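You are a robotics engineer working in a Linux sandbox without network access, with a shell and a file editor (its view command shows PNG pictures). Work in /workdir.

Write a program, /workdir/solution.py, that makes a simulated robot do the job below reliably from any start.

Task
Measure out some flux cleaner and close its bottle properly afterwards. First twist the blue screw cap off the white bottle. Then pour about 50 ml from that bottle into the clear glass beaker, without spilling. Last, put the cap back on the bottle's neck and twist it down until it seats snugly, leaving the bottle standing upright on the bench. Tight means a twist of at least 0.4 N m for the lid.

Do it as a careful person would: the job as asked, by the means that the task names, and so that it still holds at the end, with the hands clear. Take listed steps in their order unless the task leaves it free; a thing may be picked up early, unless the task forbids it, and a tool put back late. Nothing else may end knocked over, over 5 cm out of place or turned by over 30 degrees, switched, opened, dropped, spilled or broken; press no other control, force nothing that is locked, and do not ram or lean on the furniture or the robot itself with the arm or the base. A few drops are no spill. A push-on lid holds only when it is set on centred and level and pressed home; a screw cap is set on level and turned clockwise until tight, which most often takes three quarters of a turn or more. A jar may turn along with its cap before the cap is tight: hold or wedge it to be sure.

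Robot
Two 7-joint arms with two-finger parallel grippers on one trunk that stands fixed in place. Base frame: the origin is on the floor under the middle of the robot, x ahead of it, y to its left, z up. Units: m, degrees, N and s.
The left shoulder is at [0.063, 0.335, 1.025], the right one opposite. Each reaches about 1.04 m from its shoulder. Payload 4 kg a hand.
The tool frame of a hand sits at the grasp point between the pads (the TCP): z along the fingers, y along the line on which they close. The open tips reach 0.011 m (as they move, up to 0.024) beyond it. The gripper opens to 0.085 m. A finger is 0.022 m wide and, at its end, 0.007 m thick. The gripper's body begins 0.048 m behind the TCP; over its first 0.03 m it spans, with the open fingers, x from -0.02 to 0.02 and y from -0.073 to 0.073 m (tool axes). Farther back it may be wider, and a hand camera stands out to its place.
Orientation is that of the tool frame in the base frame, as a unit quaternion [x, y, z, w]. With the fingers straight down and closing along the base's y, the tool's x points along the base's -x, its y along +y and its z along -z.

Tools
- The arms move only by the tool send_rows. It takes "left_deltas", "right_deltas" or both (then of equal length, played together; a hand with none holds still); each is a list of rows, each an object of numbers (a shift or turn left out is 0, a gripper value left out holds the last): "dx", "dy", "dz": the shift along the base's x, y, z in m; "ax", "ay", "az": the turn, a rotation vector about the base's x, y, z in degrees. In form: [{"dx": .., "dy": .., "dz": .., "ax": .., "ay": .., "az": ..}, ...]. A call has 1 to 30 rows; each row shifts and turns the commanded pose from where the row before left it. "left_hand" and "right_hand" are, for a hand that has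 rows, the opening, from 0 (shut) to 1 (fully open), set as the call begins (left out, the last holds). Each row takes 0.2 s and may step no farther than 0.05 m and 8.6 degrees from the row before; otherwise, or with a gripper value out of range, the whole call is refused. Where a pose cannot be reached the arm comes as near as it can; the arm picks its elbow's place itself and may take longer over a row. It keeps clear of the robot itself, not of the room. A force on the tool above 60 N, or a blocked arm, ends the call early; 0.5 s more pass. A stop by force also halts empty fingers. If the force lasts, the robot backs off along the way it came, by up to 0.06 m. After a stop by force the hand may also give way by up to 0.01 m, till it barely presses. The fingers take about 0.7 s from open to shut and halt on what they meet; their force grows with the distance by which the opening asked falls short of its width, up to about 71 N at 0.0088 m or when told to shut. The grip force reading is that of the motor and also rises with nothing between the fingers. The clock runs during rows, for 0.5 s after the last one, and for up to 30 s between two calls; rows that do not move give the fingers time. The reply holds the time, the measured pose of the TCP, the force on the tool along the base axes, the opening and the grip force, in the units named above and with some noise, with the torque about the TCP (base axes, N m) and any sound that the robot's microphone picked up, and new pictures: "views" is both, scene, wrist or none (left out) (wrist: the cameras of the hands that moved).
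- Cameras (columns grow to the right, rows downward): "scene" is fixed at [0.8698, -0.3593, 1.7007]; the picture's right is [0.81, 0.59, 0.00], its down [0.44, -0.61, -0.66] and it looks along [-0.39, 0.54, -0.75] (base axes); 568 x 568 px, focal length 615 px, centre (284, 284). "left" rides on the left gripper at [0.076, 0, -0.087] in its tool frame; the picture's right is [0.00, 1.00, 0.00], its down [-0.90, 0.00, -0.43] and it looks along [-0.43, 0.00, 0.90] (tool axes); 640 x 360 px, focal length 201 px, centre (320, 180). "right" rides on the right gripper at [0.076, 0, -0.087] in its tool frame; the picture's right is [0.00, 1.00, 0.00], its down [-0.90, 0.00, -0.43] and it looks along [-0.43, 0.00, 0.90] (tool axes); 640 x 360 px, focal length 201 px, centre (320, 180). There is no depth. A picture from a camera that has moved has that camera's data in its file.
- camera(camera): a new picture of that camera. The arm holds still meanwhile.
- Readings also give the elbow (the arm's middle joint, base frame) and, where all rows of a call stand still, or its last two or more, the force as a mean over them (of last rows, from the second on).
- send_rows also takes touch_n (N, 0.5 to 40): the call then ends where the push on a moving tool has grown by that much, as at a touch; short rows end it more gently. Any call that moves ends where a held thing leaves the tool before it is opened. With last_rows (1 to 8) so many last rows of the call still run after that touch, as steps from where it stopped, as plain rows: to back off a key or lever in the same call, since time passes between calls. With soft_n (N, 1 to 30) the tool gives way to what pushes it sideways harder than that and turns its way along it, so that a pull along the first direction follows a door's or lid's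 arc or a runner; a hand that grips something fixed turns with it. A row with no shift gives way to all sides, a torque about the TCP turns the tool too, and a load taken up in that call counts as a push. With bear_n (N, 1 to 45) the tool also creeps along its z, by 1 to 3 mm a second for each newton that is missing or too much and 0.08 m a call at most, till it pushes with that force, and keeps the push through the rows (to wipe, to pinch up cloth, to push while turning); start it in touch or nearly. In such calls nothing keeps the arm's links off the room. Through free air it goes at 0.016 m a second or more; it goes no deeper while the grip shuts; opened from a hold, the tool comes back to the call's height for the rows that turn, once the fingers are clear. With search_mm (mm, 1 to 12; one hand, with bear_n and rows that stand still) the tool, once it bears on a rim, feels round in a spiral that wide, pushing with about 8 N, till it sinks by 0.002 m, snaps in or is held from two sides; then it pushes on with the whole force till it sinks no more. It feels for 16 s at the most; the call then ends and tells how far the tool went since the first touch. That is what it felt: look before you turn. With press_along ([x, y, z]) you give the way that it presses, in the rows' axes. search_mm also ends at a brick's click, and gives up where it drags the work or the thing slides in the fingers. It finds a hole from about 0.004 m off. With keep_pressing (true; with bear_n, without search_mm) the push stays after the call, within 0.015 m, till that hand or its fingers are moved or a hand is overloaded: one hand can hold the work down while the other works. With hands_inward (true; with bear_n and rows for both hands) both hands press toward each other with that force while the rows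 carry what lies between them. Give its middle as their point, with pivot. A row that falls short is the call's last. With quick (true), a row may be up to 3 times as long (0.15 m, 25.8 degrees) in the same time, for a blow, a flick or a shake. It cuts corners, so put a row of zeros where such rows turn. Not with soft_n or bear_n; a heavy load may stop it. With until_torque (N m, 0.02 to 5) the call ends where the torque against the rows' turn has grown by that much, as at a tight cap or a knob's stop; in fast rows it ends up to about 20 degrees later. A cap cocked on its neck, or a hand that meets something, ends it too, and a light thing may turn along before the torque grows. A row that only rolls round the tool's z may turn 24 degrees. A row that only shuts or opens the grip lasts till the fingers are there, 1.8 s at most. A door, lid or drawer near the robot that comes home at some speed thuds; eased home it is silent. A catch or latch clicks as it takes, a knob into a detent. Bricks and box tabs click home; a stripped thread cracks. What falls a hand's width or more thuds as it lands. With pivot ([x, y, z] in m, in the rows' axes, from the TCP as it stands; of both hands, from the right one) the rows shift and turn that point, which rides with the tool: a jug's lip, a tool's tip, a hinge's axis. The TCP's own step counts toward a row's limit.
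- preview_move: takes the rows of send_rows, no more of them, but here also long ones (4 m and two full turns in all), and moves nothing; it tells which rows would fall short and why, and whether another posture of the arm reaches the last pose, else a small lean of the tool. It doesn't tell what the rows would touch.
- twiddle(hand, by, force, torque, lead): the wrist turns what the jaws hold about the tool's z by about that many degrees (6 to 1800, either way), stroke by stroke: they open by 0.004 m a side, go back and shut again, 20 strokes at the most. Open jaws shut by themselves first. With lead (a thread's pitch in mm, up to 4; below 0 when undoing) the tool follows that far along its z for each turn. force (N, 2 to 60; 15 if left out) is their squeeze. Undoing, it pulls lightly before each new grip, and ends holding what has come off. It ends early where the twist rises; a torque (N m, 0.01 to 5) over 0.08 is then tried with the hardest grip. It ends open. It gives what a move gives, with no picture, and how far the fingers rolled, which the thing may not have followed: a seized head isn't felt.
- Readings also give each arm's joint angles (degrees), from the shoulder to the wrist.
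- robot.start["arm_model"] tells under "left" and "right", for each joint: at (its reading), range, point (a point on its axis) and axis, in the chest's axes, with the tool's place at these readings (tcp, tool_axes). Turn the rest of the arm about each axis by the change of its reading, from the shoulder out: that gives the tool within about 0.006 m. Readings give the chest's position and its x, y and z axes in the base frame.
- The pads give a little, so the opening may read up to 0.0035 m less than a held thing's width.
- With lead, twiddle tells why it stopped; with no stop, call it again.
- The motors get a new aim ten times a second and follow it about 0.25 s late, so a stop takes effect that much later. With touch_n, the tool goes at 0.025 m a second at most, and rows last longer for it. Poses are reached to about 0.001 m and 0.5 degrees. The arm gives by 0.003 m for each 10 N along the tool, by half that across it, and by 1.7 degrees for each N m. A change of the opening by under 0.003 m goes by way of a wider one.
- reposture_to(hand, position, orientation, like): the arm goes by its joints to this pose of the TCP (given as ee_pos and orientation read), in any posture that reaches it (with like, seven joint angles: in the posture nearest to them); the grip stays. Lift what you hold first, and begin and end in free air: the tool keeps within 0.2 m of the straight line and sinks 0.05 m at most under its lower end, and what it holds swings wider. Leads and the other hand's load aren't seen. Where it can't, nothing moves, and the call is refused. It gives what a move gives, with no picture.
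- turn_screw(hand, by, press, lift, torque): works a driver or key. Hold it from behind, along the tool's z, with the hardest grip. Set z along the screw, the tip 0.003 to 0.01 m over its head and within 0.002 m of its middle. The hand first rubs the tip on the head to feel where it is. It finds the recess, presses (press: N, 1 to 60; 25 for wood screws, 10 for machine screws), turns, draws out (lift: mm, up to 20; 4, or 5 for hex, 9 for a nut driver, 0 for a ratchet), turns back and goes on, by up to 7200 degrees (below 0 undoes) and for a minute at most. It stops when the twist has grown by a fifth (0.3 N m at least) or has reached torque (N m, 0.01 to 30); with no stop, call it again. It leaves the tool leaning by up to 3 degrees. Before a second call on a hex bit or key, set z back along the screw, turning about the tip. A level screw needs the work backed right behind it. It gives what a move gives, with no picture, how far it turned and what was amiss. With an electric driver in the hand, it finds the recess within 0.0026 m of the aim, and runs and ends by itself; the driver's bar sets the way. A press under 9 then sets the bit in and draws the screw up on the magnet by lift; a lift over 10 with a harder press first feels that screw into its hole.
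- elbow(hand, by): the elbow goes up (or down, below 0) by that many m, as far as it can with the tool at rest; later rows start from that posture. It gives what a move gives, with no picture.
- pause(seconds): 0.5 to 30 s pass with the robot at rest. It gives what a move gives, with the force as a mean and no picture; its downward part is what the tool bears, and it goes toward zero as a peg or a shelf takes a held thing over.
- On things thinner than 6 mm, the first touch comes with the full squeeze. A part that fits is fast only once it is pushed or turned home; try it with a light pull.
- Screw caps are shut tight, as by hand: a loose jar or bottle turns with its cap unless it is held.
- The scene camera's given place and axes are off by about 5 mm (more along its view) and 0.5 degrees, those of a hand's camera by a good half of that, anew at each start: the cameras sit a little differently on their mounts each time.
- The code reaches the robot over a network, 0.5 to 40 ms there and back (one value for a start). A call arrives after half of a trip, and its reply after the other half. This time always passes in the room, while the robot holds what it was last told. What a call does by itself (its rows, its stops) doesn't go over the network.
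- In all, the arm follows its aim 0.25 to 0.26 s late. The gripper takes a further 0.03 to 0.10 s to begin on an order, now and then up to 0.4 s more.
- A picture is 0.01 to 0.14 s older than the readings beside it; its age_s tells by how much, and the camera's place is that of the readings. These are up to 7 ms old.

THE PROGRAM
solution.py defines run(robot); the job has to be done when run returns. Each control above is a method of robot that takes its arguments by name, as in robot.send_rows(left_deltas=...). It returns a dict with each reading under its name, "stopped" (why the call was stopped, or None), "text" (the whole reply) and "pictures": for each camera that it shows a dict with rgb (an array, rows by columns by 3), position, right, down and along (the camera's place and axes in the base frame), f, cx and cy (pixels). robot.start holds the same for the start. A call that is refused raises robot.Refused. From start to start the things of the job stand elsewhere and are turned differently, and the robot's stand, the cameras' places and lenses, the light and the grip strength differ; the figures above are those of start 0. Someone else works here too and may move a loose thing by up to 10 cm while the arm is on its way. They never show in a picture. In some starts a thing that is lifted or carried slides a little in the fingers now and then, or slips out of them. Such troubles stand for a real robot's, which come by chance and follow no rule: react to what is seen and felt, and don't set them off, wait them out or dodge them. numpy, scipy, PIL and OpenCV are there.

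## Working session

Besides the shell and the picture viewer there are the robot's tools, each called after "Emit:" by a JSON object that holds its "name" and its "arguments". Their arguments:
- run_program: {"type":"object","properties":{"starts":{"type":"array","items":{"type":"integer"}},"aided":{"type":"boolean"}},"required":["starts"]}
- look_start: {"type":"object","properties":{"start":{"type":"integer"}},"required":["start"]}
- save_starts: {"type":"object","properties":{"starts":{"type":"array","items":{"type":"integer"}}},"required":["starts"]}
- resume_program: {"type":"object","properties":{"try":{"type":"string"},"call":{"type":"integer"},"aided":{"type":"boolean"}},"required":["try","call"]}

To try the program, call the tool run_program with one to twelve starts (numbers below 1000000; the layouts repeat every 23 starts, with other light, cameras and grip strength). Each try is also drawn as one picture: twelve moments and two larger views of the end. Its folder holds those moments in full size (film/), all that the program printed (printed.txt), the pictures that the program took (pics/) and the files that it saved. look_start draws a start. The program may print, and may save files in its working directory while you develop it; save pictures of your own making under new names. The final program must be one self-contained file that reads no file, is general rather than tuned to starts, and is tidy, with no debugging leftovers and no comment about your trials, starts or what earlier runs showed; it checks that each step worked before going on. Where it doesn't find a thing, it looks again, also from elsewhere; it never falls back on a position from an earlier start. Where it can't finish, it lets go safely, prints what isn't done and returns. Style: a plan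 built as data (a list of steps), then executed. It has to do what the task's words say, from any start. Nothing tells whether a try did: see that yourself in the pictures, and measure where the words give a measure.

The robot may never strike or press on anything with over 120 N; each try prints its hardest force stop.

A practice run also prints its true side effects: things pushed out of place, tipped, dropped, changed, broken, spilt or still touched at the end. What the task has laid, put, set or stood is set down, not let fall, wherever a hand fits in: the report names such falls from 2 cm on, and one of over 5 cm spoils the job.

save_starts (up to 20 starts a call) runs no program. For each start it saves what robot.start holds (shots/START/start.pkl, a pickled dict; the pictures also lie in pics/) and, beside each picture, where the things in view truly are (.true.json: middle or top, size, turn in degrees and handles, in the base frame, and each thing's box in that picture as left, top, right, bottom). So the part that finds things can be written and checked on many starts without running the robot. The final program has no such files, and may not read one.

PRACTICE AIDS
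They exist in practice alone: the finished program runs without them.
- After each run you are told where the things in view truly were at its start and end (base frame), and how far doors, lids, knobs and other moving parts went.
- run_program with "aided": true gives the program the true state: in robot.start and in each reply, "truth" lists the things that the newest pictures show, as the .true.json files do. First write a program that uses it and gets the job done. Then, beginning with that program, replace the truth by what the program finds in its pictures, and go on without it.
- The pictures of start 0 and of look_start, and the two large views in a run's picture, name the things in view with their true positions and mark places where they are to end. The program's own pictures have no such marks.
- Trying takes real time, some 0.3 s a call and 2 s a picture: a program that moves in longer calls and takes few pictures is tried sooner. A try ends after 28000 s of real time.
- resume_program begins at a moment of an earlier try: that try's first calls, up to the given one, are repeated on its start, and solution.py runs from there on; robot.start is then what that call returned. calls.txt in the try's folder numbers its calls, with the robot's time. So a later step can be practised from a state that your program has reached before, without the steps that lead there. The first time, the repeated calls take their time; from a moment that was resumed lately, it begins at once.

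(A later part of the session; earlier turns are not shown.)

```bash
cd /workdir && sed -n 420,900p dev/core.py
```

```text
def scan(views, sign, shun=(), zone=WORK_ZONE):
    """The place on the bench where the views together show the sign best, and their sum there."""
    x, y = (np.arange(*span, 0.003) for span in zone)
    grid = np.stack(np.broadcast_arrays(x[:, None], y, BENCH), -1)
    charts = [np.concatenate([sign(view, rows.reshape(-1, 3)) for rows in np.array_split(grid, 12)])
              .reshape(grid.shape[:2]).clip(0) for view in views]
    total = sum(maximum_filter(chart, 9) for chart in charts)
    for place in shun:
        total[np.linalg.norm(grid - place, axis=-1) < 0.04] = 0
    best = np.unravel_index((total + 0.2 * sum(charts) * (total > 0)).argmax(), total.shape)
    return grid[best], total[best]


class Gauge:
    """Reads the beaker's level against a close view of it while it was empty."""
    HEIGHTS = np.arange(0.0035, 0.045, 0.0001)

    def __init__(self, view, foot):
        self.foot = foot
        steady, self.clear = self.steady(view)
        self.offset = foot - steady
        self.empty = self.profile(view, foot)

    def steady(self, view):
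        """The foot, shifted across the line of sight till the rim fits this view."""
        across = np.array([unit(np.cross(self.foot - view.place, UP)), UP])
        shift, quality = search(lambda trial, width: rim_mark(view, self.foot + trial @ across, width),
                                [0, 0], [0.003, 0.003], (2, 1.5), 200)
        return self.foot + shift @ across, quality

    def profile(self, view, foot):
        lines = Lathe(view, foot + self.HEIGHTS[:, None] * UP).arc(0, LIQUID_R, 0, 360, 90)
        inner, outer = view.across('tint', lines, 2, (1, -1))
        return np.tanh((inner - outer) / 0.05).mean(1)

    def in_place(self, view):
        return self.steady(view)[1] > 0.6 * self.clear

    def millilitres(self, view):
        """What the beaker holds, or None if no tinted surface shows."""
        rise = self.profile(view, self.steady(view)[0] + self.offset) - self.empty
        if rise.max() < 0.2:
            return None
        level = np.average(self.HEIGHTS, weights=np.maximum(rise - 0.75 * rise.max(), 0))
        return np.pi * LIQUID_R ** 2 * (level - LIQUID_FLOOR) * 1e6


# ---------------------------------------------------------------- planning

class Hold:
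    """How the bottle lies in the holder's tool frame, and the hand's poses that follow from it."""

    def __init__(self, mouth=None, lean=-GRIP_PITCH):
        self.lean, self.axis = lean, leaning(lean, 0.0)
        self.mouth = self.axis * (MOUTH_H - GRIP_H) - 0.002 * UP if mouth is None else mouth

    def is_firm(self):
        """Whether the pads lie well on the straight part of the body."""
        below_mouth = self.mouth @ self.axis
        outwards = (self.mouth - below_mouth * self.axis)[2]
        return (MOUTH_H - below_mouth < BODY_H - 0.007 and outwards < 0.009
                and abs(self.lean + GRIP_PITCH) < 13)

    def pose(self, mouth, yaw, tilt=0.0):
        fingers = turn(flat(yaw - 90), self.lean).apply(flat(yaw))
        R = turn(flat(yaw), tilt) * facing(flat(yaw - 90), fingers)
        return Pose(mouth - R.apply(self.mouth), R)

    def upright(self, foot, yaw, up=0.0):
        return self.pose(np.r_[foot[:2], BENCH + MOUTH_H + up], yaw)

    def approach(self, foot, yaw):
        """The way to a standing bottle: high behind it, level behind it, and round it."""
        at = self.upright(foot, yaw)
        return [at.shifted(-0.11 * flat(yaw) + 0.145 * UP), at.shifted(-0.08 * flat(yaw) + 0.017 * UP), at]

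    def pouring(self, beaker, yaw, side, tilt, back=0.0, up=0.0):
        """The lip over the beaker, as low as the rim and the things on the bench allow."""
        forward, cos, sin = flat(yaw - 90 * side), np.cos(np.radians(tilt)), np.sin(np.radians(tilt))
        height = (BODY_R - NECK_R) * sin + max(BEAKER_H + 0.005 + 0.045 * cos, LOW + MOUTH_H * cos)
        lip = np.r_[beaker[:2], BENCH + height + up] - 0.007 * forward - (0.008 + back) * flat(yaw)
        return self.pose(lip - NECK_R * (forward * cos - UP * sin), yaw, side * tilt)

    def lying(self, mouth, yaw, roll):
        """The hand over a bottle that lies with its neck towards yaw, rolled about it."""
        R = turn(flat(yaw), roll) * turn(flat(yaw + 90), 90) * self.pose(mouth, yaw).R
        return Pose(mouth - R.apply(self.mouth), R)

    def balls(self, pose):
        middles = self.mouth - np.outer([0.012, 0.055, 0.085, 0.115, 0.145], self.axis)
        return np.vstack([hand_balls(pose), np.c_[pose.point(middles), [0.018, 0.036, 0.036, 0.036, 0.04]]])

    def capping(self, pose, above):
        """The capper's pose on the bottle's axis, closing the same way as the holder."""
        axis = pose.R.apply(self.axis)
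        return Pose(pose.point(self.mouth) + above * axis, facing(pose.R.apply([0, -1, 0]), -axis))


def hand_balls(pose):
    return np.c_[pose.point(HAND[:, :3]), HAND[:, 3]]


def strain(hand, pose):
    """The cost of a pose for an arm with its elbow up: 0 is easy, infinite is out of reach."""
    fingers = pose.R.apply(UP)
    wrist = pose.p - WRIST * fingers - SHOULDER[hand]
    reach, out = np.linalg.norm(wrist), unit(wrist)
    if not 0.27 < reach < 0.722:
        return np.inf
    along = (UPPER_ARM ** 2 - FOREARM ** 2 + reach ** 2) / (2 * reach)
    elbow = along * out + np.sqrt(UPPER_ARM ** 2 - along ** 2) * unit(UP - out * out[2])
    bend = np.degrees(np.arccos(np.clip(unit(wrist - elbow) @ fingers, -1, 1)))
    if bend > 110:
        return np.inf
    return (max(0, reach - 0.66, 0.33 - reach) / 0.05) ** 2 + (max(0, bend - 85) / 25) ** 2


def crowding(balls, things):
    """The cost of the balls' nearness to things that stand about as (foot, radius, height)."""
    balls, gap = np.vstack(balls), np.inf
    for foot, radius, height in things:
        aside = np.linalg.norm(balls[:, :2] - foot[:2], axis=1) - radius
        above = balls[:, 2] - BENCH - height
        apart = np.where((aside > 0) & (above > 0), np.hypot(aside, above), np.maximum(aside, above))
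        gap = min(gap, (apart - balls[:, 3]).min())
    return np.inf if gap < 0.006 else (max(0, 0.05 - gap) / 0.015) ** 2


def cheapest(options):
    return min(options, key=lambda option: option[0])


def plan_grasp(hand, hold, foot, things):
    """The cost and the yaw of the best way to the standing bottle."""
    def option(off):
        yaw = heading(foot - SHOULDER[hand]) + off
        high, near, at = hold.approach(foot, yaw)
        poses = [high, near, at, at.shifted(HIGH * UP), near.shifted((at.p - near.p) / 2),
                 near.shifted((high.p - near.p) / 3)]
        return (max(strain(hand, pose) for pose in poses) + (off / 40) ** 2
                + crowding([hand_balls(pose) for pose in poses], things)), yaw
    return cheapest(option(off) for off in range(-75, 76, 5))


def plan_place(hand, hold, foot, things):
    """The place nearest to that foot at which the held bottle can be put down, and the yaw."""
    def option(place):
        cost, yaw = plan_grasp(hand, hold, place, things)
        return cost + crowding([np.r_[place[:2], BENCH + 0.05, BODY_R]], things), (place, yaw)
    for away in (0, 0.015, 0.03, 0.05, 0.08, 0.11):
        angles = range(0, 360, 30) if away else [0]
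        cost, best = cheapest(option(foot + away * flat(angle)) for angle in angles)
        if cost < np.inf:
            return best
    raise Trouble('there is no free place for the bottle')


def plan_pour(hand, hold, beaker, things):
    """The cost, the yaw and the side of the best way to pour."""
    def option(off, side):
        yaw = heading(beaker - SHOULDER[hand]) + off
        poses = [hold.pouring(beaker, yaw, side, tilt, VIEW_BACK, HIGH - LOW) for tilt in (0, 30, VIEW_TILT)]
        poses += [hold.pouring(beaker, yaw, side, *how) for how in ((VIEW_TILT, VIEW_BACK), (72,), (88,))]
        return (max(strain(hand, pose) for pose in poses) + (off / 40) ** 2 + 0.5 * (side != SIDE[hand])
                + crowding([hold.balls(pose) for pose in poses], things)), (yaw, side)
    return cheapest(option(off, side) for off in range(-60, 61, 10) for side in (1, -1))


def plan_work(hand, hold, things):
    """The cost, the mouth's place and the yaw at which the capper best reaches the cap."""
    side, tilt = SIDE[hand], np.radians(WORK_TILT)

    def option(x, y, off):
        mouth = np.array([x, side * y, BENCH + 0.07 + MOUTH_H * np.cos(tilt) + BODY_R * np.sin(tilt)])
        yaw = heading(mouth - SHOULDER[hand]) + side * off
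        pose = hold.pose(mouth, yaw, side * WORK_TILT)
        return (strain(hand, pose) + strain(OTHER[hand], hold.capping(pose, 0.06)) + (off / 40) ** 2
                + ((0.7 - x) / 0.04) ** 2 + crowding([hold.balls(pose)], things)), (mouth, yaw)
    return cheapest(option(x, y, off) for x in (0.58, 0.62, 0.66, 0.68, 0.7)
                    for y in np.arange(-0.3, 0.11, 0.05) for off in (-30, -15, 0, 15))


def drawn_back(pose):
    return pose.shifted(pose.R.apply(-0.07 * UP) + 0.04 * UP)


def swung_up(hand, pose):
    """The pose with the whole arm raised about its shoulder and drawn in a little."""
    yaw = heading(pose.p - SHOULDER[hand])
    swing = turn(flat(yaw - 90), 25)
    return Pose(SHOULDER[hand] + swing.apply(pose.p - SHOULDER[hand]) - 0.1 * flat(yaw), swing * pose.R)


def plan_lying(hand, hold, mouth, yaw, things):
    """The cost and the roll of the best way down to a lying bottle."""
    def option(roll):
        at = hold.lying(mouth, yaw, roll)
        cost = max(strain(hand, at), strain(hand, drawn_back(at))) + (roll / 16) ** 2
        if cost < np.inf:
            cost += crowding([hand_balls(at), hand_balls(drawn_back(at))], things)
        return cost, roll
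    return cheapest(option(roll) for roll in range(-24, 25, 8))


def plan_rescue(mouth, yaw, things, grips):
    """The cost, the hand, the hold and the roll with which a lying bottle is best gripped."""
    def option(hand, height, lean):
        hold = Hold(leaning(lean, 0.0) * (MOUTH_H - height) + 0.005 * UP, lean)
        cost, roll = plan_lying(hand, hold, mouth, yaw, things)
        return cost + ((lean + GRIP_PITCH) / 20) ** 2, (hand, hold, roll)
    return cheapest(option(hand, *grip) for hand in SIDE for grip in grips)


def plan_pick(hand, middle, axis, things):
    """The cost and the pose of the best grip from above on the fallen cap, and its free face there."""
    def option(yaw, pitch):
        R = turn(flat(yaw), pitch) * facing(flat(yaw), -UP)
        fingers, face = R.apply(UP), R.inv().apply(axis)
        face *= np.sign(face @ [-0.1, 0, 1])
        height = max(middle[2] - 0.008, BENCH + 0.002 + 0.011 * np.hypot(*fingers[:2]))
        at = Pose(np.r_[middle[:2] + 0.012 * fingers[:2], height] - FINGER_TIP * fingers, R)
        cost = max(strain(hand, at), strain(hand, drawn_back(at))) if face[0] < 0.6 else np.inf
        if cost < np.inf:
            cost += crowding([hand_balls(at), hand_balls(drawn_back(at))], things)
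        return cost + (pitch / 15) ** 2 + (top_posture(hand, at)[6] / 120) ** 4, (at, face)
    yaws = range(0, 360, 15) if axis[2] else heading(axis) + np.array([-90, 90])
    return cheapest(option(yaw, pitch) for yaw in yaws for pitch in range(-50, 51, 10))


def plan_pass(giver, middle, face, things):
    """The poses of the giver, and of the taker who comes to that face with its fingers crosswise."""
    def option(y, yaw, roll, way):
        place, fingers = np.array([0.7, y, BENCH + 0.3]), flat(SIDE[giver] * yaw)
        takes = Pose(place - CAP_DEPTH * fingers, turn(fingers, roll) * facing(UP, fingers))
        R = takes.R * facing(np.cross(face, [0, way, 0]), -face).inv()
        gives = Pose(place - R.apply(middle), R)
        cost = strain(giver, gives) + strain(OTHER[giver], takes.shifted(-0.07 * fingers))
        if cost < np.inf:
            cost += (crowding([hand_balls(gives), hand_balls(takes)], things)
                     + min(3, crowding([np.r_[place[:2], BENCH, 0.03]], things)))
        return cost - gives.R.apply([1, 0, 0])[2] - takes.R.apply([1, 0, 0])[2], (gives, takes)
    return cheapest(option(y, yaw, roll, way) for y in (0, -0.1, 0.1) for yaw in (45, 60, 75, 90)
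                    for roll in range(0, 360, 45) for way in (1, -1))[1]


def likeliest_spot(guess, misses):
    """Where between the fingers the cap's middle most likely is, given where it is not."""
    spots = guess + np.mgrid[-20:21, -8:9].reshape(2, -1).T * 0.0002
    odds = np.exp(-0.5 * (((spots - guess) / [0.001, 0.0004]) ** 2).sum(1))
    for miss in misses:
        odds *= 1 - 0.8 * np.exp(-0.5 * (np.linalg.norm(spots - miss, axis=1) / 0.0008) ** 4)
    return spots[odds.argmax()]


def side_posture(hand, yaw):
    """Joint angles, roughly, of an arm that grips from the side with its elbow up."""
    return [-SIDE[hand] * yaw - 15, 30, -20, 115, 0, -40, 15]


def top_posture(hand, pose):
    """Joint angles, roughly, of an arm that grips from above with its elbow up."""
    yaw = heading(pose.p - SHOULDER[hand])
    camera = heading(turn(UP, -yaw).apply(pose.R.apply([1, 0, 0])))
    return [-SIDE[hand] * yaw, 30, 0, 70, 0, 30, -SIDE[hand] * camera]


def lookout(hand, x, y, z, inward, pitch=44):
    """A pose over the front of the bench from which the hand's camera sees all of it."""
    side = SIDE[hand]
    R = turn(UP, -side * inward) * turn([0, 1, 0], -pitch) * Rotation.from_quat([0, 1, 0, 0])
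    return Pose(np.array([x, side * y, z]), R)


# ---------------------------------------------------------------- moving

class Arms:
    """The robot's controls, with each move checked."""

    def __init__(self, robot):
        self.robot, self.now, self.mounts = robot, robot.start, {}

    def call(self, control, **arguments):
        self.now = getattr(self.robot, control)(**arguments)
        return self.now

    def pose(self, hand):
        return Pose(np.array(self.now[hand + '_ee_pos']), Rotation.from_quat(self.now[hand + '_orientation']))

    def gap(self, hand):
        return self.now[hand + '_finger_gap']

    def wrist(self, hand):
        return self.now[hand + '_joint angles'][6]

    def weigh(self, hand, seconds):
        return -self.call('pause', seconds=seconds)[hand + '_mean force'][2]

    def scene(self):
        return View(self.robot.camera(camera='scene')['pictures']['scene'])

    def look(self, hand):
        """A new view from the hand's camera, in that hand's tool frame."""
        self.call('pause', seconds=0.5)
        view = View(self.robot.camera(camera=hand)['pictures'][hand])
        if hand in self.mounts:
            return view.placed(*self.mounts[hand])
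        return view.moved(self.pose(hand).inverse())

    def look_out(self, hand):
        """A new view from the hand's camera, in the base frame."""
        return self.look(hand).moved(self.pose(hand))

    def grip(self, hand, opening):
        self.call('send_rows', **{hand + '_deltas': [{}] * 4, hand + '_hand': opening})

    def why_stopped(self, hand, gap):
        """What stopped the last move, if anything; the fingers had that gap before it."""
        if self.gap(hand) < gap - 0.005 or 'left the tool' in (self.now['stopped'] or ''):
            raise Slipped(f'what the {hand} hand held has slipped')
        return self.now['stopped']

    def play(self, hand, poses, step, angle, batch=30, **options):
        """Send the hand through the poses, checking its hold after each batch of rows; gives any stop."""
        rows, last, gap = [], self.pose(hand), self.gap(hand)
        for pose in poses:
            shift, spin = pose.p - last.p, np.degrees((pose.R * last.R.inv()).as_rotvec())
            count = int(max(np.linalg.norm(shift) / step, np.linalg.norm(spin) / angle)) + 1
            row = dict(zip(('dx', 'dy', 'dz', 'ax', 'ay', 'az'), (np.r_[shift, spin] / count).tolist()))
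            rows, last = rows + [row] * count, pose
        for first in range(0, len(rows), batch):
            self.call('send_rows', **{hand + '_deltas': rows[first:first + batch]}, **options)
            if self.why_stopped(hand, gap):
                break
        return self.now['stopped']

    def move(self, hand, poses, step=0.02, angle=4.0, batch=30):
        """Go through the poses, and make up for any give that the arm had at the outset."""
        wanted = poses[-1]
        for way, near in ((poses, 0.002), ([wanted], 0.008)):
            stop = self.play(hand, way, step, angle, batch)
            if stop:
                raise Trouble(stop)
            reached = self.pose(hand)
            if distance(reached.p, wanted.p) < near and (reached.R * wanted.R.inv()).magnitude() < 8 * near:
                return
        raise FellShort(f'the {hand} hand fell short of its pose')

    def feel(self, hand, pose, force, step=0.003):
        """Go slowly towards the pose; tells whether the hand touched something on the way."""
        return self.play(hand, [pose], step, 2.0, touch_n=force) is not None

    def reposture(self, hand, pose, like):
        """Go to the pose by the joints or, where the arm finds no such way, by a roll and a line."""
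        gap = self.gap(hand)
        try:
            self.call('reposture_to', hand=hand, position=pose.p.tolist(),
                      orientation=pose.R.as_quat().tolist(), like=like)
        except self.robot.Refused:
            self.roll_to(hand, like[6])
            return self.move(hand, [pose])
        if self.why_stopped(hand, gap):
            raise Trouble(self.now['stopped'])

    def raise_elbow(self, hand):
        """Bring a sagging elbow up again, which keeps the wrist off its limits."""
        if abs(self.now[hand + '_joint angles'][2]) > 40:
            self.call('elbow', hand=hand, by=0.2)

    def roll_to(self, hand, wrist):
        """Roll the hand about its fingers till its last joint reads so."""
        pose = self.pose(hand)
        angles = np.linspace(0, SIDE[hand] * (wrist - self.wrist(hand)), 5)[1:]
        self.move(hand, [Pose(pose.p, pose.R * turn(UP, angle)) for angle in angles], angle=8.0)


# ---------------------------------------------------------------- the job

class Job:
    def __init__(self, robot):
        self.arms = Arms(robot)
        self.holder = self.capper = None
        self.bottle = self.beaker = self.spray = None    # their feet on the bench
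        self.yaw = None                                  # of the holder, where the bottle stood
        self.hold = self.neck = Hold()                   # the bottle in the holder
        self.cap = None                                  # the cap's middle in the capper
        self.fallen_cap = None                           # where it lies on the bench
        self.free_wrist = None                           # the capper's last joint before twisting
        self.repostured = set()                          # arms that have left their first posture
        self.lookouts = itertools.cycle(LOOKOUTS)
        self.gauge = None
        self.poured = 0.0                                # ml in the beaker
        self.onset = None                                # the tilt at which pouring began
        self.holding = self.has_cap = self.opened = False
        self.capped = True

    # Finding things.

    def things(self, with_beaker=True):
        """What the holder has to keep clear of."""
        waiting = lookout(self.capper, *WAITING_WITH_CAP).point([0.03, 0, -0.04]) if self.has_cap else None
        things = [(self.spray, SPRAY_R, SPRAY_H), (waiting, 0.085, 0.5), (self.fallen_cap, 0.06, 0.02),
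                  (self.beaker if with_beaker else None, BEAKER_R + 0.008, BEAKER_H + 0.002)]
        return [thing for thing in things if thing[0] is not None]

    def all_views(self):
        return [self.arms.scene()] + [self.arms.look_out(hand) for hand in SIDE]

    def calibrate(self, hand):
        start = self.arms.robot.start
        pose = Pose(np.array(start[hand + '_ee_pos']), Rotation.from_quat(start[hand + '_orientation']))
        view = self.arms.look(hand)
        first = View(start['pictures'][hand]).moved(pose.inverse()).placed(view.place, view.axes)
        shift, quality = fit_mount([first, view])
        self.arms.mounts[hand] = view.place + shift * (quality > 0.2), view.axes

    def spot_bottle(self, views):
        foot, strength = scan(views, bottle_sign)
        if strength > 0.55:
            self.bottle = foot
        return strength > 0.55

    def spot_beaker(self, views, shun=(), least=0.4):
        foot, strength = scan(views, beaker_sign, shun)
        if strength > least:
            self.beaker = foot
        return strength > least

    def beaker_has_moved(self):
        before = self.beaker
        return self.spot_beaker(self.all_views(), least=0.8) and distance(before, self.beaker) > 0.025

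    def spot_spray(self, views):
        foot, strength = scan(views, spray_sign)
        if strength > 0.8:
            self.spray = foot

    def go_to_lookout(self):
        """Bring both hands' cameras over the bench, each time to another place."""
        where = next(self.lookouts)
        for hand in SIDE:
            if hand in self.repostured:
                self.park(hand)
            self.arms.move(hand, [lookout(hand, *where)], 0.04, 8.0)
            if hand not in self.arms.mounts:
                self.calibrate(hand)

    def survey(self):
        arms, views = self.arms, [View(self.arms.robot.start['pictures']['scene'])]
        for _ in LOOKOUTS:
            self.go_to_lookout()
            views = (views or [arms.scene()]) + [arms.look_out(hand) for hand in SIDE]
            if self.spot_bottle(views) and self.spot_beaker(views):
                return self.spot_spray(views)
            views = []
        raise Trouble('the bottle or the beaker is not to be seen')

    def find_bottle_again(self):
        """Look over the bench for the capped bottle, and stand it up if it has fallen over."""
        for _ in range(7):
            self.go_to_lookout()
            views = self.all_views()
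            self.spot_spray(views)
            self.spot_beaker(views, least=0.8)
            foot, standing = search(lambda feet, width: outline_mark(views, feet, UP, width),
                                    scan(views, bottle_sign)[0], [0.02, 0.02, 0], (5, 3, 2))
            mouth, yaw, lying = fit_lying(views, self.bottle, 0, 0.4, 200)
            if lying > max(standing, 0.24):
                self.rescue(mouth, yaw, views)
            elif standing > 0.16:
                self.bottle = foot
                return
        raise Trouble('the bottle is not seen standing upright')

    def see_standing(self, spread):
        """Find the bottle near where it is thought to stand; gives how far off it was."""
        foot, quality = fit_standing(self.arms.look_out(self.holder), self.bottle, spread, self.capped)
        if quality < 0.25:
            return np.inf
        off, self.bottle = distance(foot[:2], self.bottle[:2]), np.r_[foot[:2], BENCH]
```

```bash
cd /workdir && sed -n 900,1230p dev/core.py
```

```text
        off, self.bottle = distance(foot[:2], self.bottle[:2]), np.r_[foot[:2], BENCH]
        return off

    def holds_body(self):
        return abs(self.arms.gap(self.holder) - 2 * BODY_R) < 0.0055

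    def see_held(self, view=None, play=0.0):
        """Find how the bottle lies in the fingers now; gives the cap's height over its seat."""
        for _ in range(2):
            mouth, lean, _, lift, quality = fit_held(view or self.arms.look(self.holder), self.capped, play)
            if quality > 0.22:
                break
            view = None
        if quality <= 0.22 or not self.holds_body():
            raise Slipped('the bottle has slipped in the fingers')
        self.hold, self.neck = Hold(mouth * [1, 0, 1], lean), Hold(mouth, lean)
        return lift

    def check_cap(self):
        if self.arms.gap(self.capper) < 0.028:
            raise Slipped('the cap has slipped out of the fingers')

    def cap_seat(self):
        """Where the middle of the seated cap would be, in the capper's tool frame."""
        seat = self.arms.pose(self.holder).point(self.neck.mouth + (CAP_MID - MOUTH_H) * self.neck.axis)
        return self.arms.pose(self.capper).inverse().point(seat)

    def see_cap(self):
        """Find how deep in the fingers the cap is that touches the bottle; gives its lift."""
        view = self.arms.look_out(self.holder).moved(self.arms.pose(self.capper).inverse())
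        seat = np.r_[self.cap[:2], self.cap_seat()[2]]
        lift, quality = fit_cap_lift(view, seat)
        if quality < 0.07:
            return np.inf
        self.cap = seat - lift * UP
        return lift

    # Taking the bottle and putting it down.

    def choose_hands(self):
        def cost(hand):
            return (plan_grasp(hand, Hold(), self.bottle, self.things())[0]
                    + plan_pour(hand, Hold(), self.beaker, self.things(False))[0]
                    + plan_work(hand, Hold(), self.things())[0]
                    - 3 * (hand == self.holder))
        if self.holder is None or not self.opened:
            self.holder = min(SIDE, key=cost)
        self.capper = OTHER[self.holder]

    def park(self, hand):
        """Take the hand out of the way; with the cap, it waits over the bench."""
        arms = self.arms
        if hand in self.repostured:
            if arms.pose(hand).p[2] < BENCH + MOUTH_H:
                arms.move(hand, [drawn_back(arms.pose(hand)), swung_up(hand, arms.pose(hand))])
            arms.reposture(hand, lookout(hand, *PARKED), arms.robot.start[hand + '_joint angles'])
            self.repostured.remove(hand)
        pose = lookout(hand, *(WAITING_WITH_CAP if self.has_cap and hand == self.capper else PARKED))
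        if distance(arms.pose(hand).p, pose.p) > 0.01:
            if self.holding and distance(arms.pose(hand).p, self.over_mouth(0).p) < 0.045:
                if not self.has_cap:
                    arms.grip(hand, CAP_OPENING)
                self.lift_capper()
            arms.move(hand, [pose], 0.025, 6.0)

    def reach_for_bottle(self):
        """Bring the open fingers round the bottle; False if things are not as they were seen."""
        arms, hand = self.arms, self.holder
        cost, self.yaw = plan_grasp(hand, Hold(), self.bottle, self.things())
        if cost == np.inf:
            return False
        high = Hold().approach(self.bottle, self.yaw)[0]
        if hand in self.repostured:
            arms.move(hand, [high])
        else:
            arms.reposture(hand, high, side_posture(hand, self.yaw))
            self.repostured.add(hand)
        if self.see_standing(0.04) > 0.03 or self.beaker_has_moved():
            return False
        arms.move(hand, [Hold().approach(self.bottle, self.yaw)[1]])
        if self.see_standing(0.02) < 0.015:
            arms.move(hand, Hold().approach(self.bottle, self.yaw)[1:], 0.012)
            if self.see_standing(0.012) < 0.006:
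                arms.move(hand, Hold().approach(self.bottle, self.yaw)[2:], 0.005)
                return True
        self.back_away()
        return False

    def back_away(self):
        near = self.arms.pose(self.holder).shifted(-0.08 * flat(self.yaw) + 0.017 * UP)
        high = Hold().approach(self.bottle, self.yaw)[0]
        self.arms.move(self.holder, [near, Pose(np.r_[near.p[:2], high.p[2]], high.R)], 0.015)

    def take_bottle(self):
        arms = self.arms
        for _ in range(6):
            self.choose_hands()
            self.park(self.capper)
            self.open_holder()
            if not self.reach_for_bottle():
                if self.capped:
                    self.find_bottle_again()
                else:
                    self.spot_beaker(self.all_views(), least=0.8)
                continue
            arms.grip(self.holder, 0.0)
            self.holding = True
            try:
                if arms.play(self.holder, [arms.pose(self.holder).shifted(0.04 * UP)], 0.008, 2.0):
                    raise Slipped('the bottle did not lift freely')
                self.check_hold()
                return
            except Slipped:
                self.let_bottle_go()
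        raise Trouble('the bottle could not be gripped')

    def check_hold(self, view=None):
        self.see_held(view)
        if not self.hold.is_firm():
            raise Slipped('the bottle has slid too far in the fingers')

    def open_holder(self):
        self.arms.grip(self.holder, 1.0)
        self.holding = False

    def let_bottle_go(self):
        """Lower the bottle till the bench bears it, open the fingers and back away."""
        arms, hand = self.arms, self.holder
        for _ in range(4):
            pose = arms.pose(hand)
            low = pose.p[2] < BENCH + CAP_TOP + FINGER_TIP
            if arms.gap(hand) < EMPTY_GAP or (low and arms.weigh(hand, 2) < 1.0):
                break
            arms.feel(hand, Pose(np.r_[pose.p[:2], BENCH + GRIP_H - 0.02], pose.R), 3.0)
        else:
            raise Trouble('the bottle did not meet the bench')
        self.open_holder()
        self.back_away()

    def carry(self, foot, yaw):
        """Right the bottle, and carry it above the things on the bench to over the given place."""
        arms, hold = self.arms, self.hold
        pose = arms.pose(self.holder)
        axis, mouth = pose.R.apply(hold.axis), pose.point(hold.mouth)
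        now = heading(pose.R.apply(np.cross([0, 1, 0], hold.axis)) * -1)
        lowest = mouth[2] - MOUTH_H * axis[2] - BODY_R * np.hypot(*axis[:2])
        raised = pose.shifted(max(0, BENCH + HIGH - lowest) * UP)
        arms.move(self.holder, [raised, hold.upright(mouth, now, HIGH)], 0.014, 3.5)
        arms.raise_elbow(self.holder)
        try:
            arms.move(self.holder, [hold.upright(foot, yaw, HIGH)], batch=3)
        except FellShort:
            arms.reposture(self.holder, hold.upright(foot, yaw, HIGH + 0.05), side_posture(self.holder, yaw))
            arms.move(self.holder, [hold.upright(foot, yaw, HIGH)])

    def lower_bottle(self):
        """Bring the bottle upright and low over the free place nearest to where it stood."""
        if not self.holds_body():
            self.hold = Hold(np.zeros(3), self.hold.lean)  # it may hang as low as by its cap
        self.bottle, self.yaw = plan_place(self.holder, self.hold, self.bottle, self.things())
        self.carry(self.bottle, self.yaw)
        try:
            for up in (0.06, 0.012):
                if abs(self.hold.lean + GRIP_PITCH) < LEAN_RANGE - 3:
                    self.see_held()
                    self.arms.move(self.holder, [self.hold.upright(self.bottle, self.yaw, up)], 0.012, 3.0)
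        except Slipped:
            pass  # the rest of the way is then done by feel

    def put_bottle_down(self):
        self.park(self.capper)
        if self.arms.gap(self.holder) > EMPTY_GAP:
            self.lower_bottle()
        self.let_bottle_go()
        if self.see_standing(0.04) == np.inf:
            if not self.capped:
                raise Trouble('the open bottle is not seen standing upright')
            self.find_bottle_again()

    # A bottle that has fallen over.

    def rescue(self, mouth, yaw, views):
        """Pick the lying bottle up; stand it up, or else lay it where that can be done."""
        arms = self.arms
        cost, way = plan_rescue(mouth, yaw, self.things(), STANDING_GRIPS)
        can_stand = cost < np.inf
        if not can_stand:
            cost, way = plan_rescue(mouth, yaw, self.things(), MOVING_GRIPS)
        if cost == np.inf:
            raise Trouble('the fallen bottle is out of reach')
        self.holder, self.hold, roll = way
        self.capper = OTHER[self.holder]
        self.park(self.capper)
        self.open_holder()
        new_place = None if can_stand else self.plan_laying(mouth, views)
        try:
            if self.grip_lying(mouth, yaw, roll):
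                if can_stand:
                    arms.roll_to(self.holder, 0)
                else:
                    self.lay_down(new_place)
        except Slipped:
            self.open_holder()
            arms.play(self.holder, [arms.pose(self.holder).shifted(0.12 * UP)], 0.015, 4.0)
        if self.holding:
            self.lower_bottle()
            self.let_bottle_go()

    def grip_lying(self, mouth, yaw, roll):
        """Grip the lying bottle from above and lift it; tells whether it came along."""
        arms, hand, at = self.arms, self.holder, self.hold.lying(mouth, yaw, roll)
        arms.reposture(hand, swung_up(hand, at), top_posture(hand, at))
        self.repostured.add(hand)
        arms.move(hand, [drawn_back(at)])
        seen, seen_yaw, quality = fit_lying([arms.look_out(hand)], mouth, yaw, 0.02, 15)
        if quality > 0.3 and distance(seen, mouth) < 0.04:
            at = self.hold.lying(seen, seen_yaw, roll)
            arms.move(hand, [drawn_back(at), at.shifted(at.R.apply(-0.05 * UP))], 0.008)
            arms.feel(hand, at, 6.0)
            if distance(arms.pose(hand).p, at.p) < 0.008:
                arms.grip(hand, 0.0)
                self.holding = self.holds_body()
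            if not self.holding:
                self.open_holder()
        arms.move(hand, [drawn_back(at), swung_up(hand, at)], 0.012)
        return self.holding

    def plan_laying(self, mouth, views):
        """The holder's pose that lays the bottle on bare bench, where it can be stood up from."""
        things, nearest = self.things(), min(self.bottle[0], self.beaker[0])
        middles = np.array([(nearest + x, mouth[1] + y, BENCH)
                            for x in (0, 0.04, 0.08) for y in np.linspace(-0.24, 0.24, 13)])
        bare = np.min([np.max([bare_sign(view, middles + [0, y, 0]) for view in views], 0)
                       for y in (-0.04, 0.04)], 0)

        def option(middle, plain, yaw):
            place = middle + BODY_R * UP + MOUTH_H / 2 * flat(yaw)
            cost, roll = plan_lying(self.holder, self.hold, place, yaw, things)
            at = self.hold.lying(place, yaw, roll)
            if cost < np.inf:
                cost += plan_rescue(place, yaw, things, STANDING_GRIPS[1::2])[0]
            return cost + crowding([self.hold.balls(at)], things) + 30 * (1 - plain), at
        cost, at = cheapest(option(middle, plain, yaw) for middle, plain in zip(middles, bare)
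                            for yaw in (-105, -75, 75, 105))
        if cost == np.inf:
            raise Trouble('the fallen bottle cannot be brought within reach')
        return at

    def lay_down(self, at):
        arms, hand = self.arms, self.holder
        arms.move(hand, [swung_up(hand, at), drawn_back(at)])
        if not arms.feel(hand, at.shifted(0.02 * UP), 3.0):
            arms.feel(hand, at.shifted(-0.02 * UP), 3.0)
        self.open_holder()
        arms.move(hand, [drawn_back(arms.pose(hand)), swung_up(hand, at)], 0.012)

    # The cap.

    def present(self):
        """Hold the bottle still, leaning towards the capper."""
        cost, (mouth, yaw) = plan_work(self.holder, self.hold, self.things())
        if cost == np.inf:
            raise Slipped('the capper cannot reach the bottle as it is held')
        if distance(self.arms.pose(self.holder).point(self.hold.mouth), mouth) > 0.03:
            self.carry(mouth, yaw)
        for _ in range(3):
            before = self.hold
            self.arms.move(self.holder, [before.pose(mouth, yaw, SIDE[self.holder] * WORK_TILT)], 0.012, 3.0)
            self.check_hold()
            if distance(before.mouth, self.hold.mouth) < 0.004 and abs(before.lean - self.hold.lean) < 3:
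                break

    def over_mouth(self, above):
        return self.neck.capping(self.arms.pose(self.holder), above)

    def bring_capper(self):
        hover = self.over_mouth(0.06)
        if distance(self.arms.pose(self.capper).p, hover.p) > 0.08:
            aside = 0.3 * (self.arms.pose(self.capper).p - hover.p)
            self.arms.move(self.capper, [hover.shifted(aside + 0.01 * UP), hover], 0.025, 6.0)
            self.free_wrist = self.arms.wrist(self.capper)

    def twist(self, above, **how):
        """Centre the open fingers on the cap and twist it; gives why the twisting stopped."""
        for step in (0.008, 0.003):
            self.arms.move(self.capper, [self.over_mouth(above)], step)
        reply = self.arms.call('twiddle', hand=self.capper, **how)
        if 'crack' in reply['text']:
            raise Trouble('the thread cracked')
        return reply['stopped'] or ''

    def lift_capper(self):
        """Draw the capper off along the bottle's axis and unwind its wrist."""
        pose = self.arms.pose(self.capper)
        self.arms.move(self.capper, [Pose(self.over_mouth(0.055).p, pose.R)], 0.008)
        self.arms.roll_to(self.capper, self.free_wrist)

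    def take_cap_off(self):
        arms = self.arms
        arms.grip(self.capper, CAP_OPENING)
        self.bring_capper()
        for _ in range(4):
            lift = self.see_held(play=0.012)
            stop = self.twist(0.011 + lift, by=-900, force=60, lead=-3)
            self.cap = self.cap_seat() * [1, 0, 1] - CAP_LOOSE * UP
            pose = arms.pose(self.capper)
            pulled = Pose(pose.point(-0.016 * UP), pose.R)
            if 'come off' in stop and not arms.feel(self.capper, pulled, 10.0):
                self.has_cap, self.opened, self.capped = True, True, False
                self.lift_capper()
                self.check_cap()
                return self.see_held()
            arms.grip(self.capper, CAP_OPENING)
            self.lift_capper()
        raise Trouble('the cap did not come off')

    def uncap(self):
        if self.capped:
            self.present()
            self.take_cap_off()
        self.park(self.capper)

    def cap_over_mouth(self, gap, spot):
        """The capper's pose that holds the cap level, its edge that far over the mouth."""
        level = self.over_mouth(gap + CAP_MID - CAP_LOW)
        return Pose(level.point(-np.r_[spot, self.cap[2]]), level.R)

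    def set_cap_on(self):
        """Lower the cap till it touches; let go if it is over the neck, else aim anew."""
        arms, hand, misses = self.arms, self.capper, []
        for _ in range(24):
```

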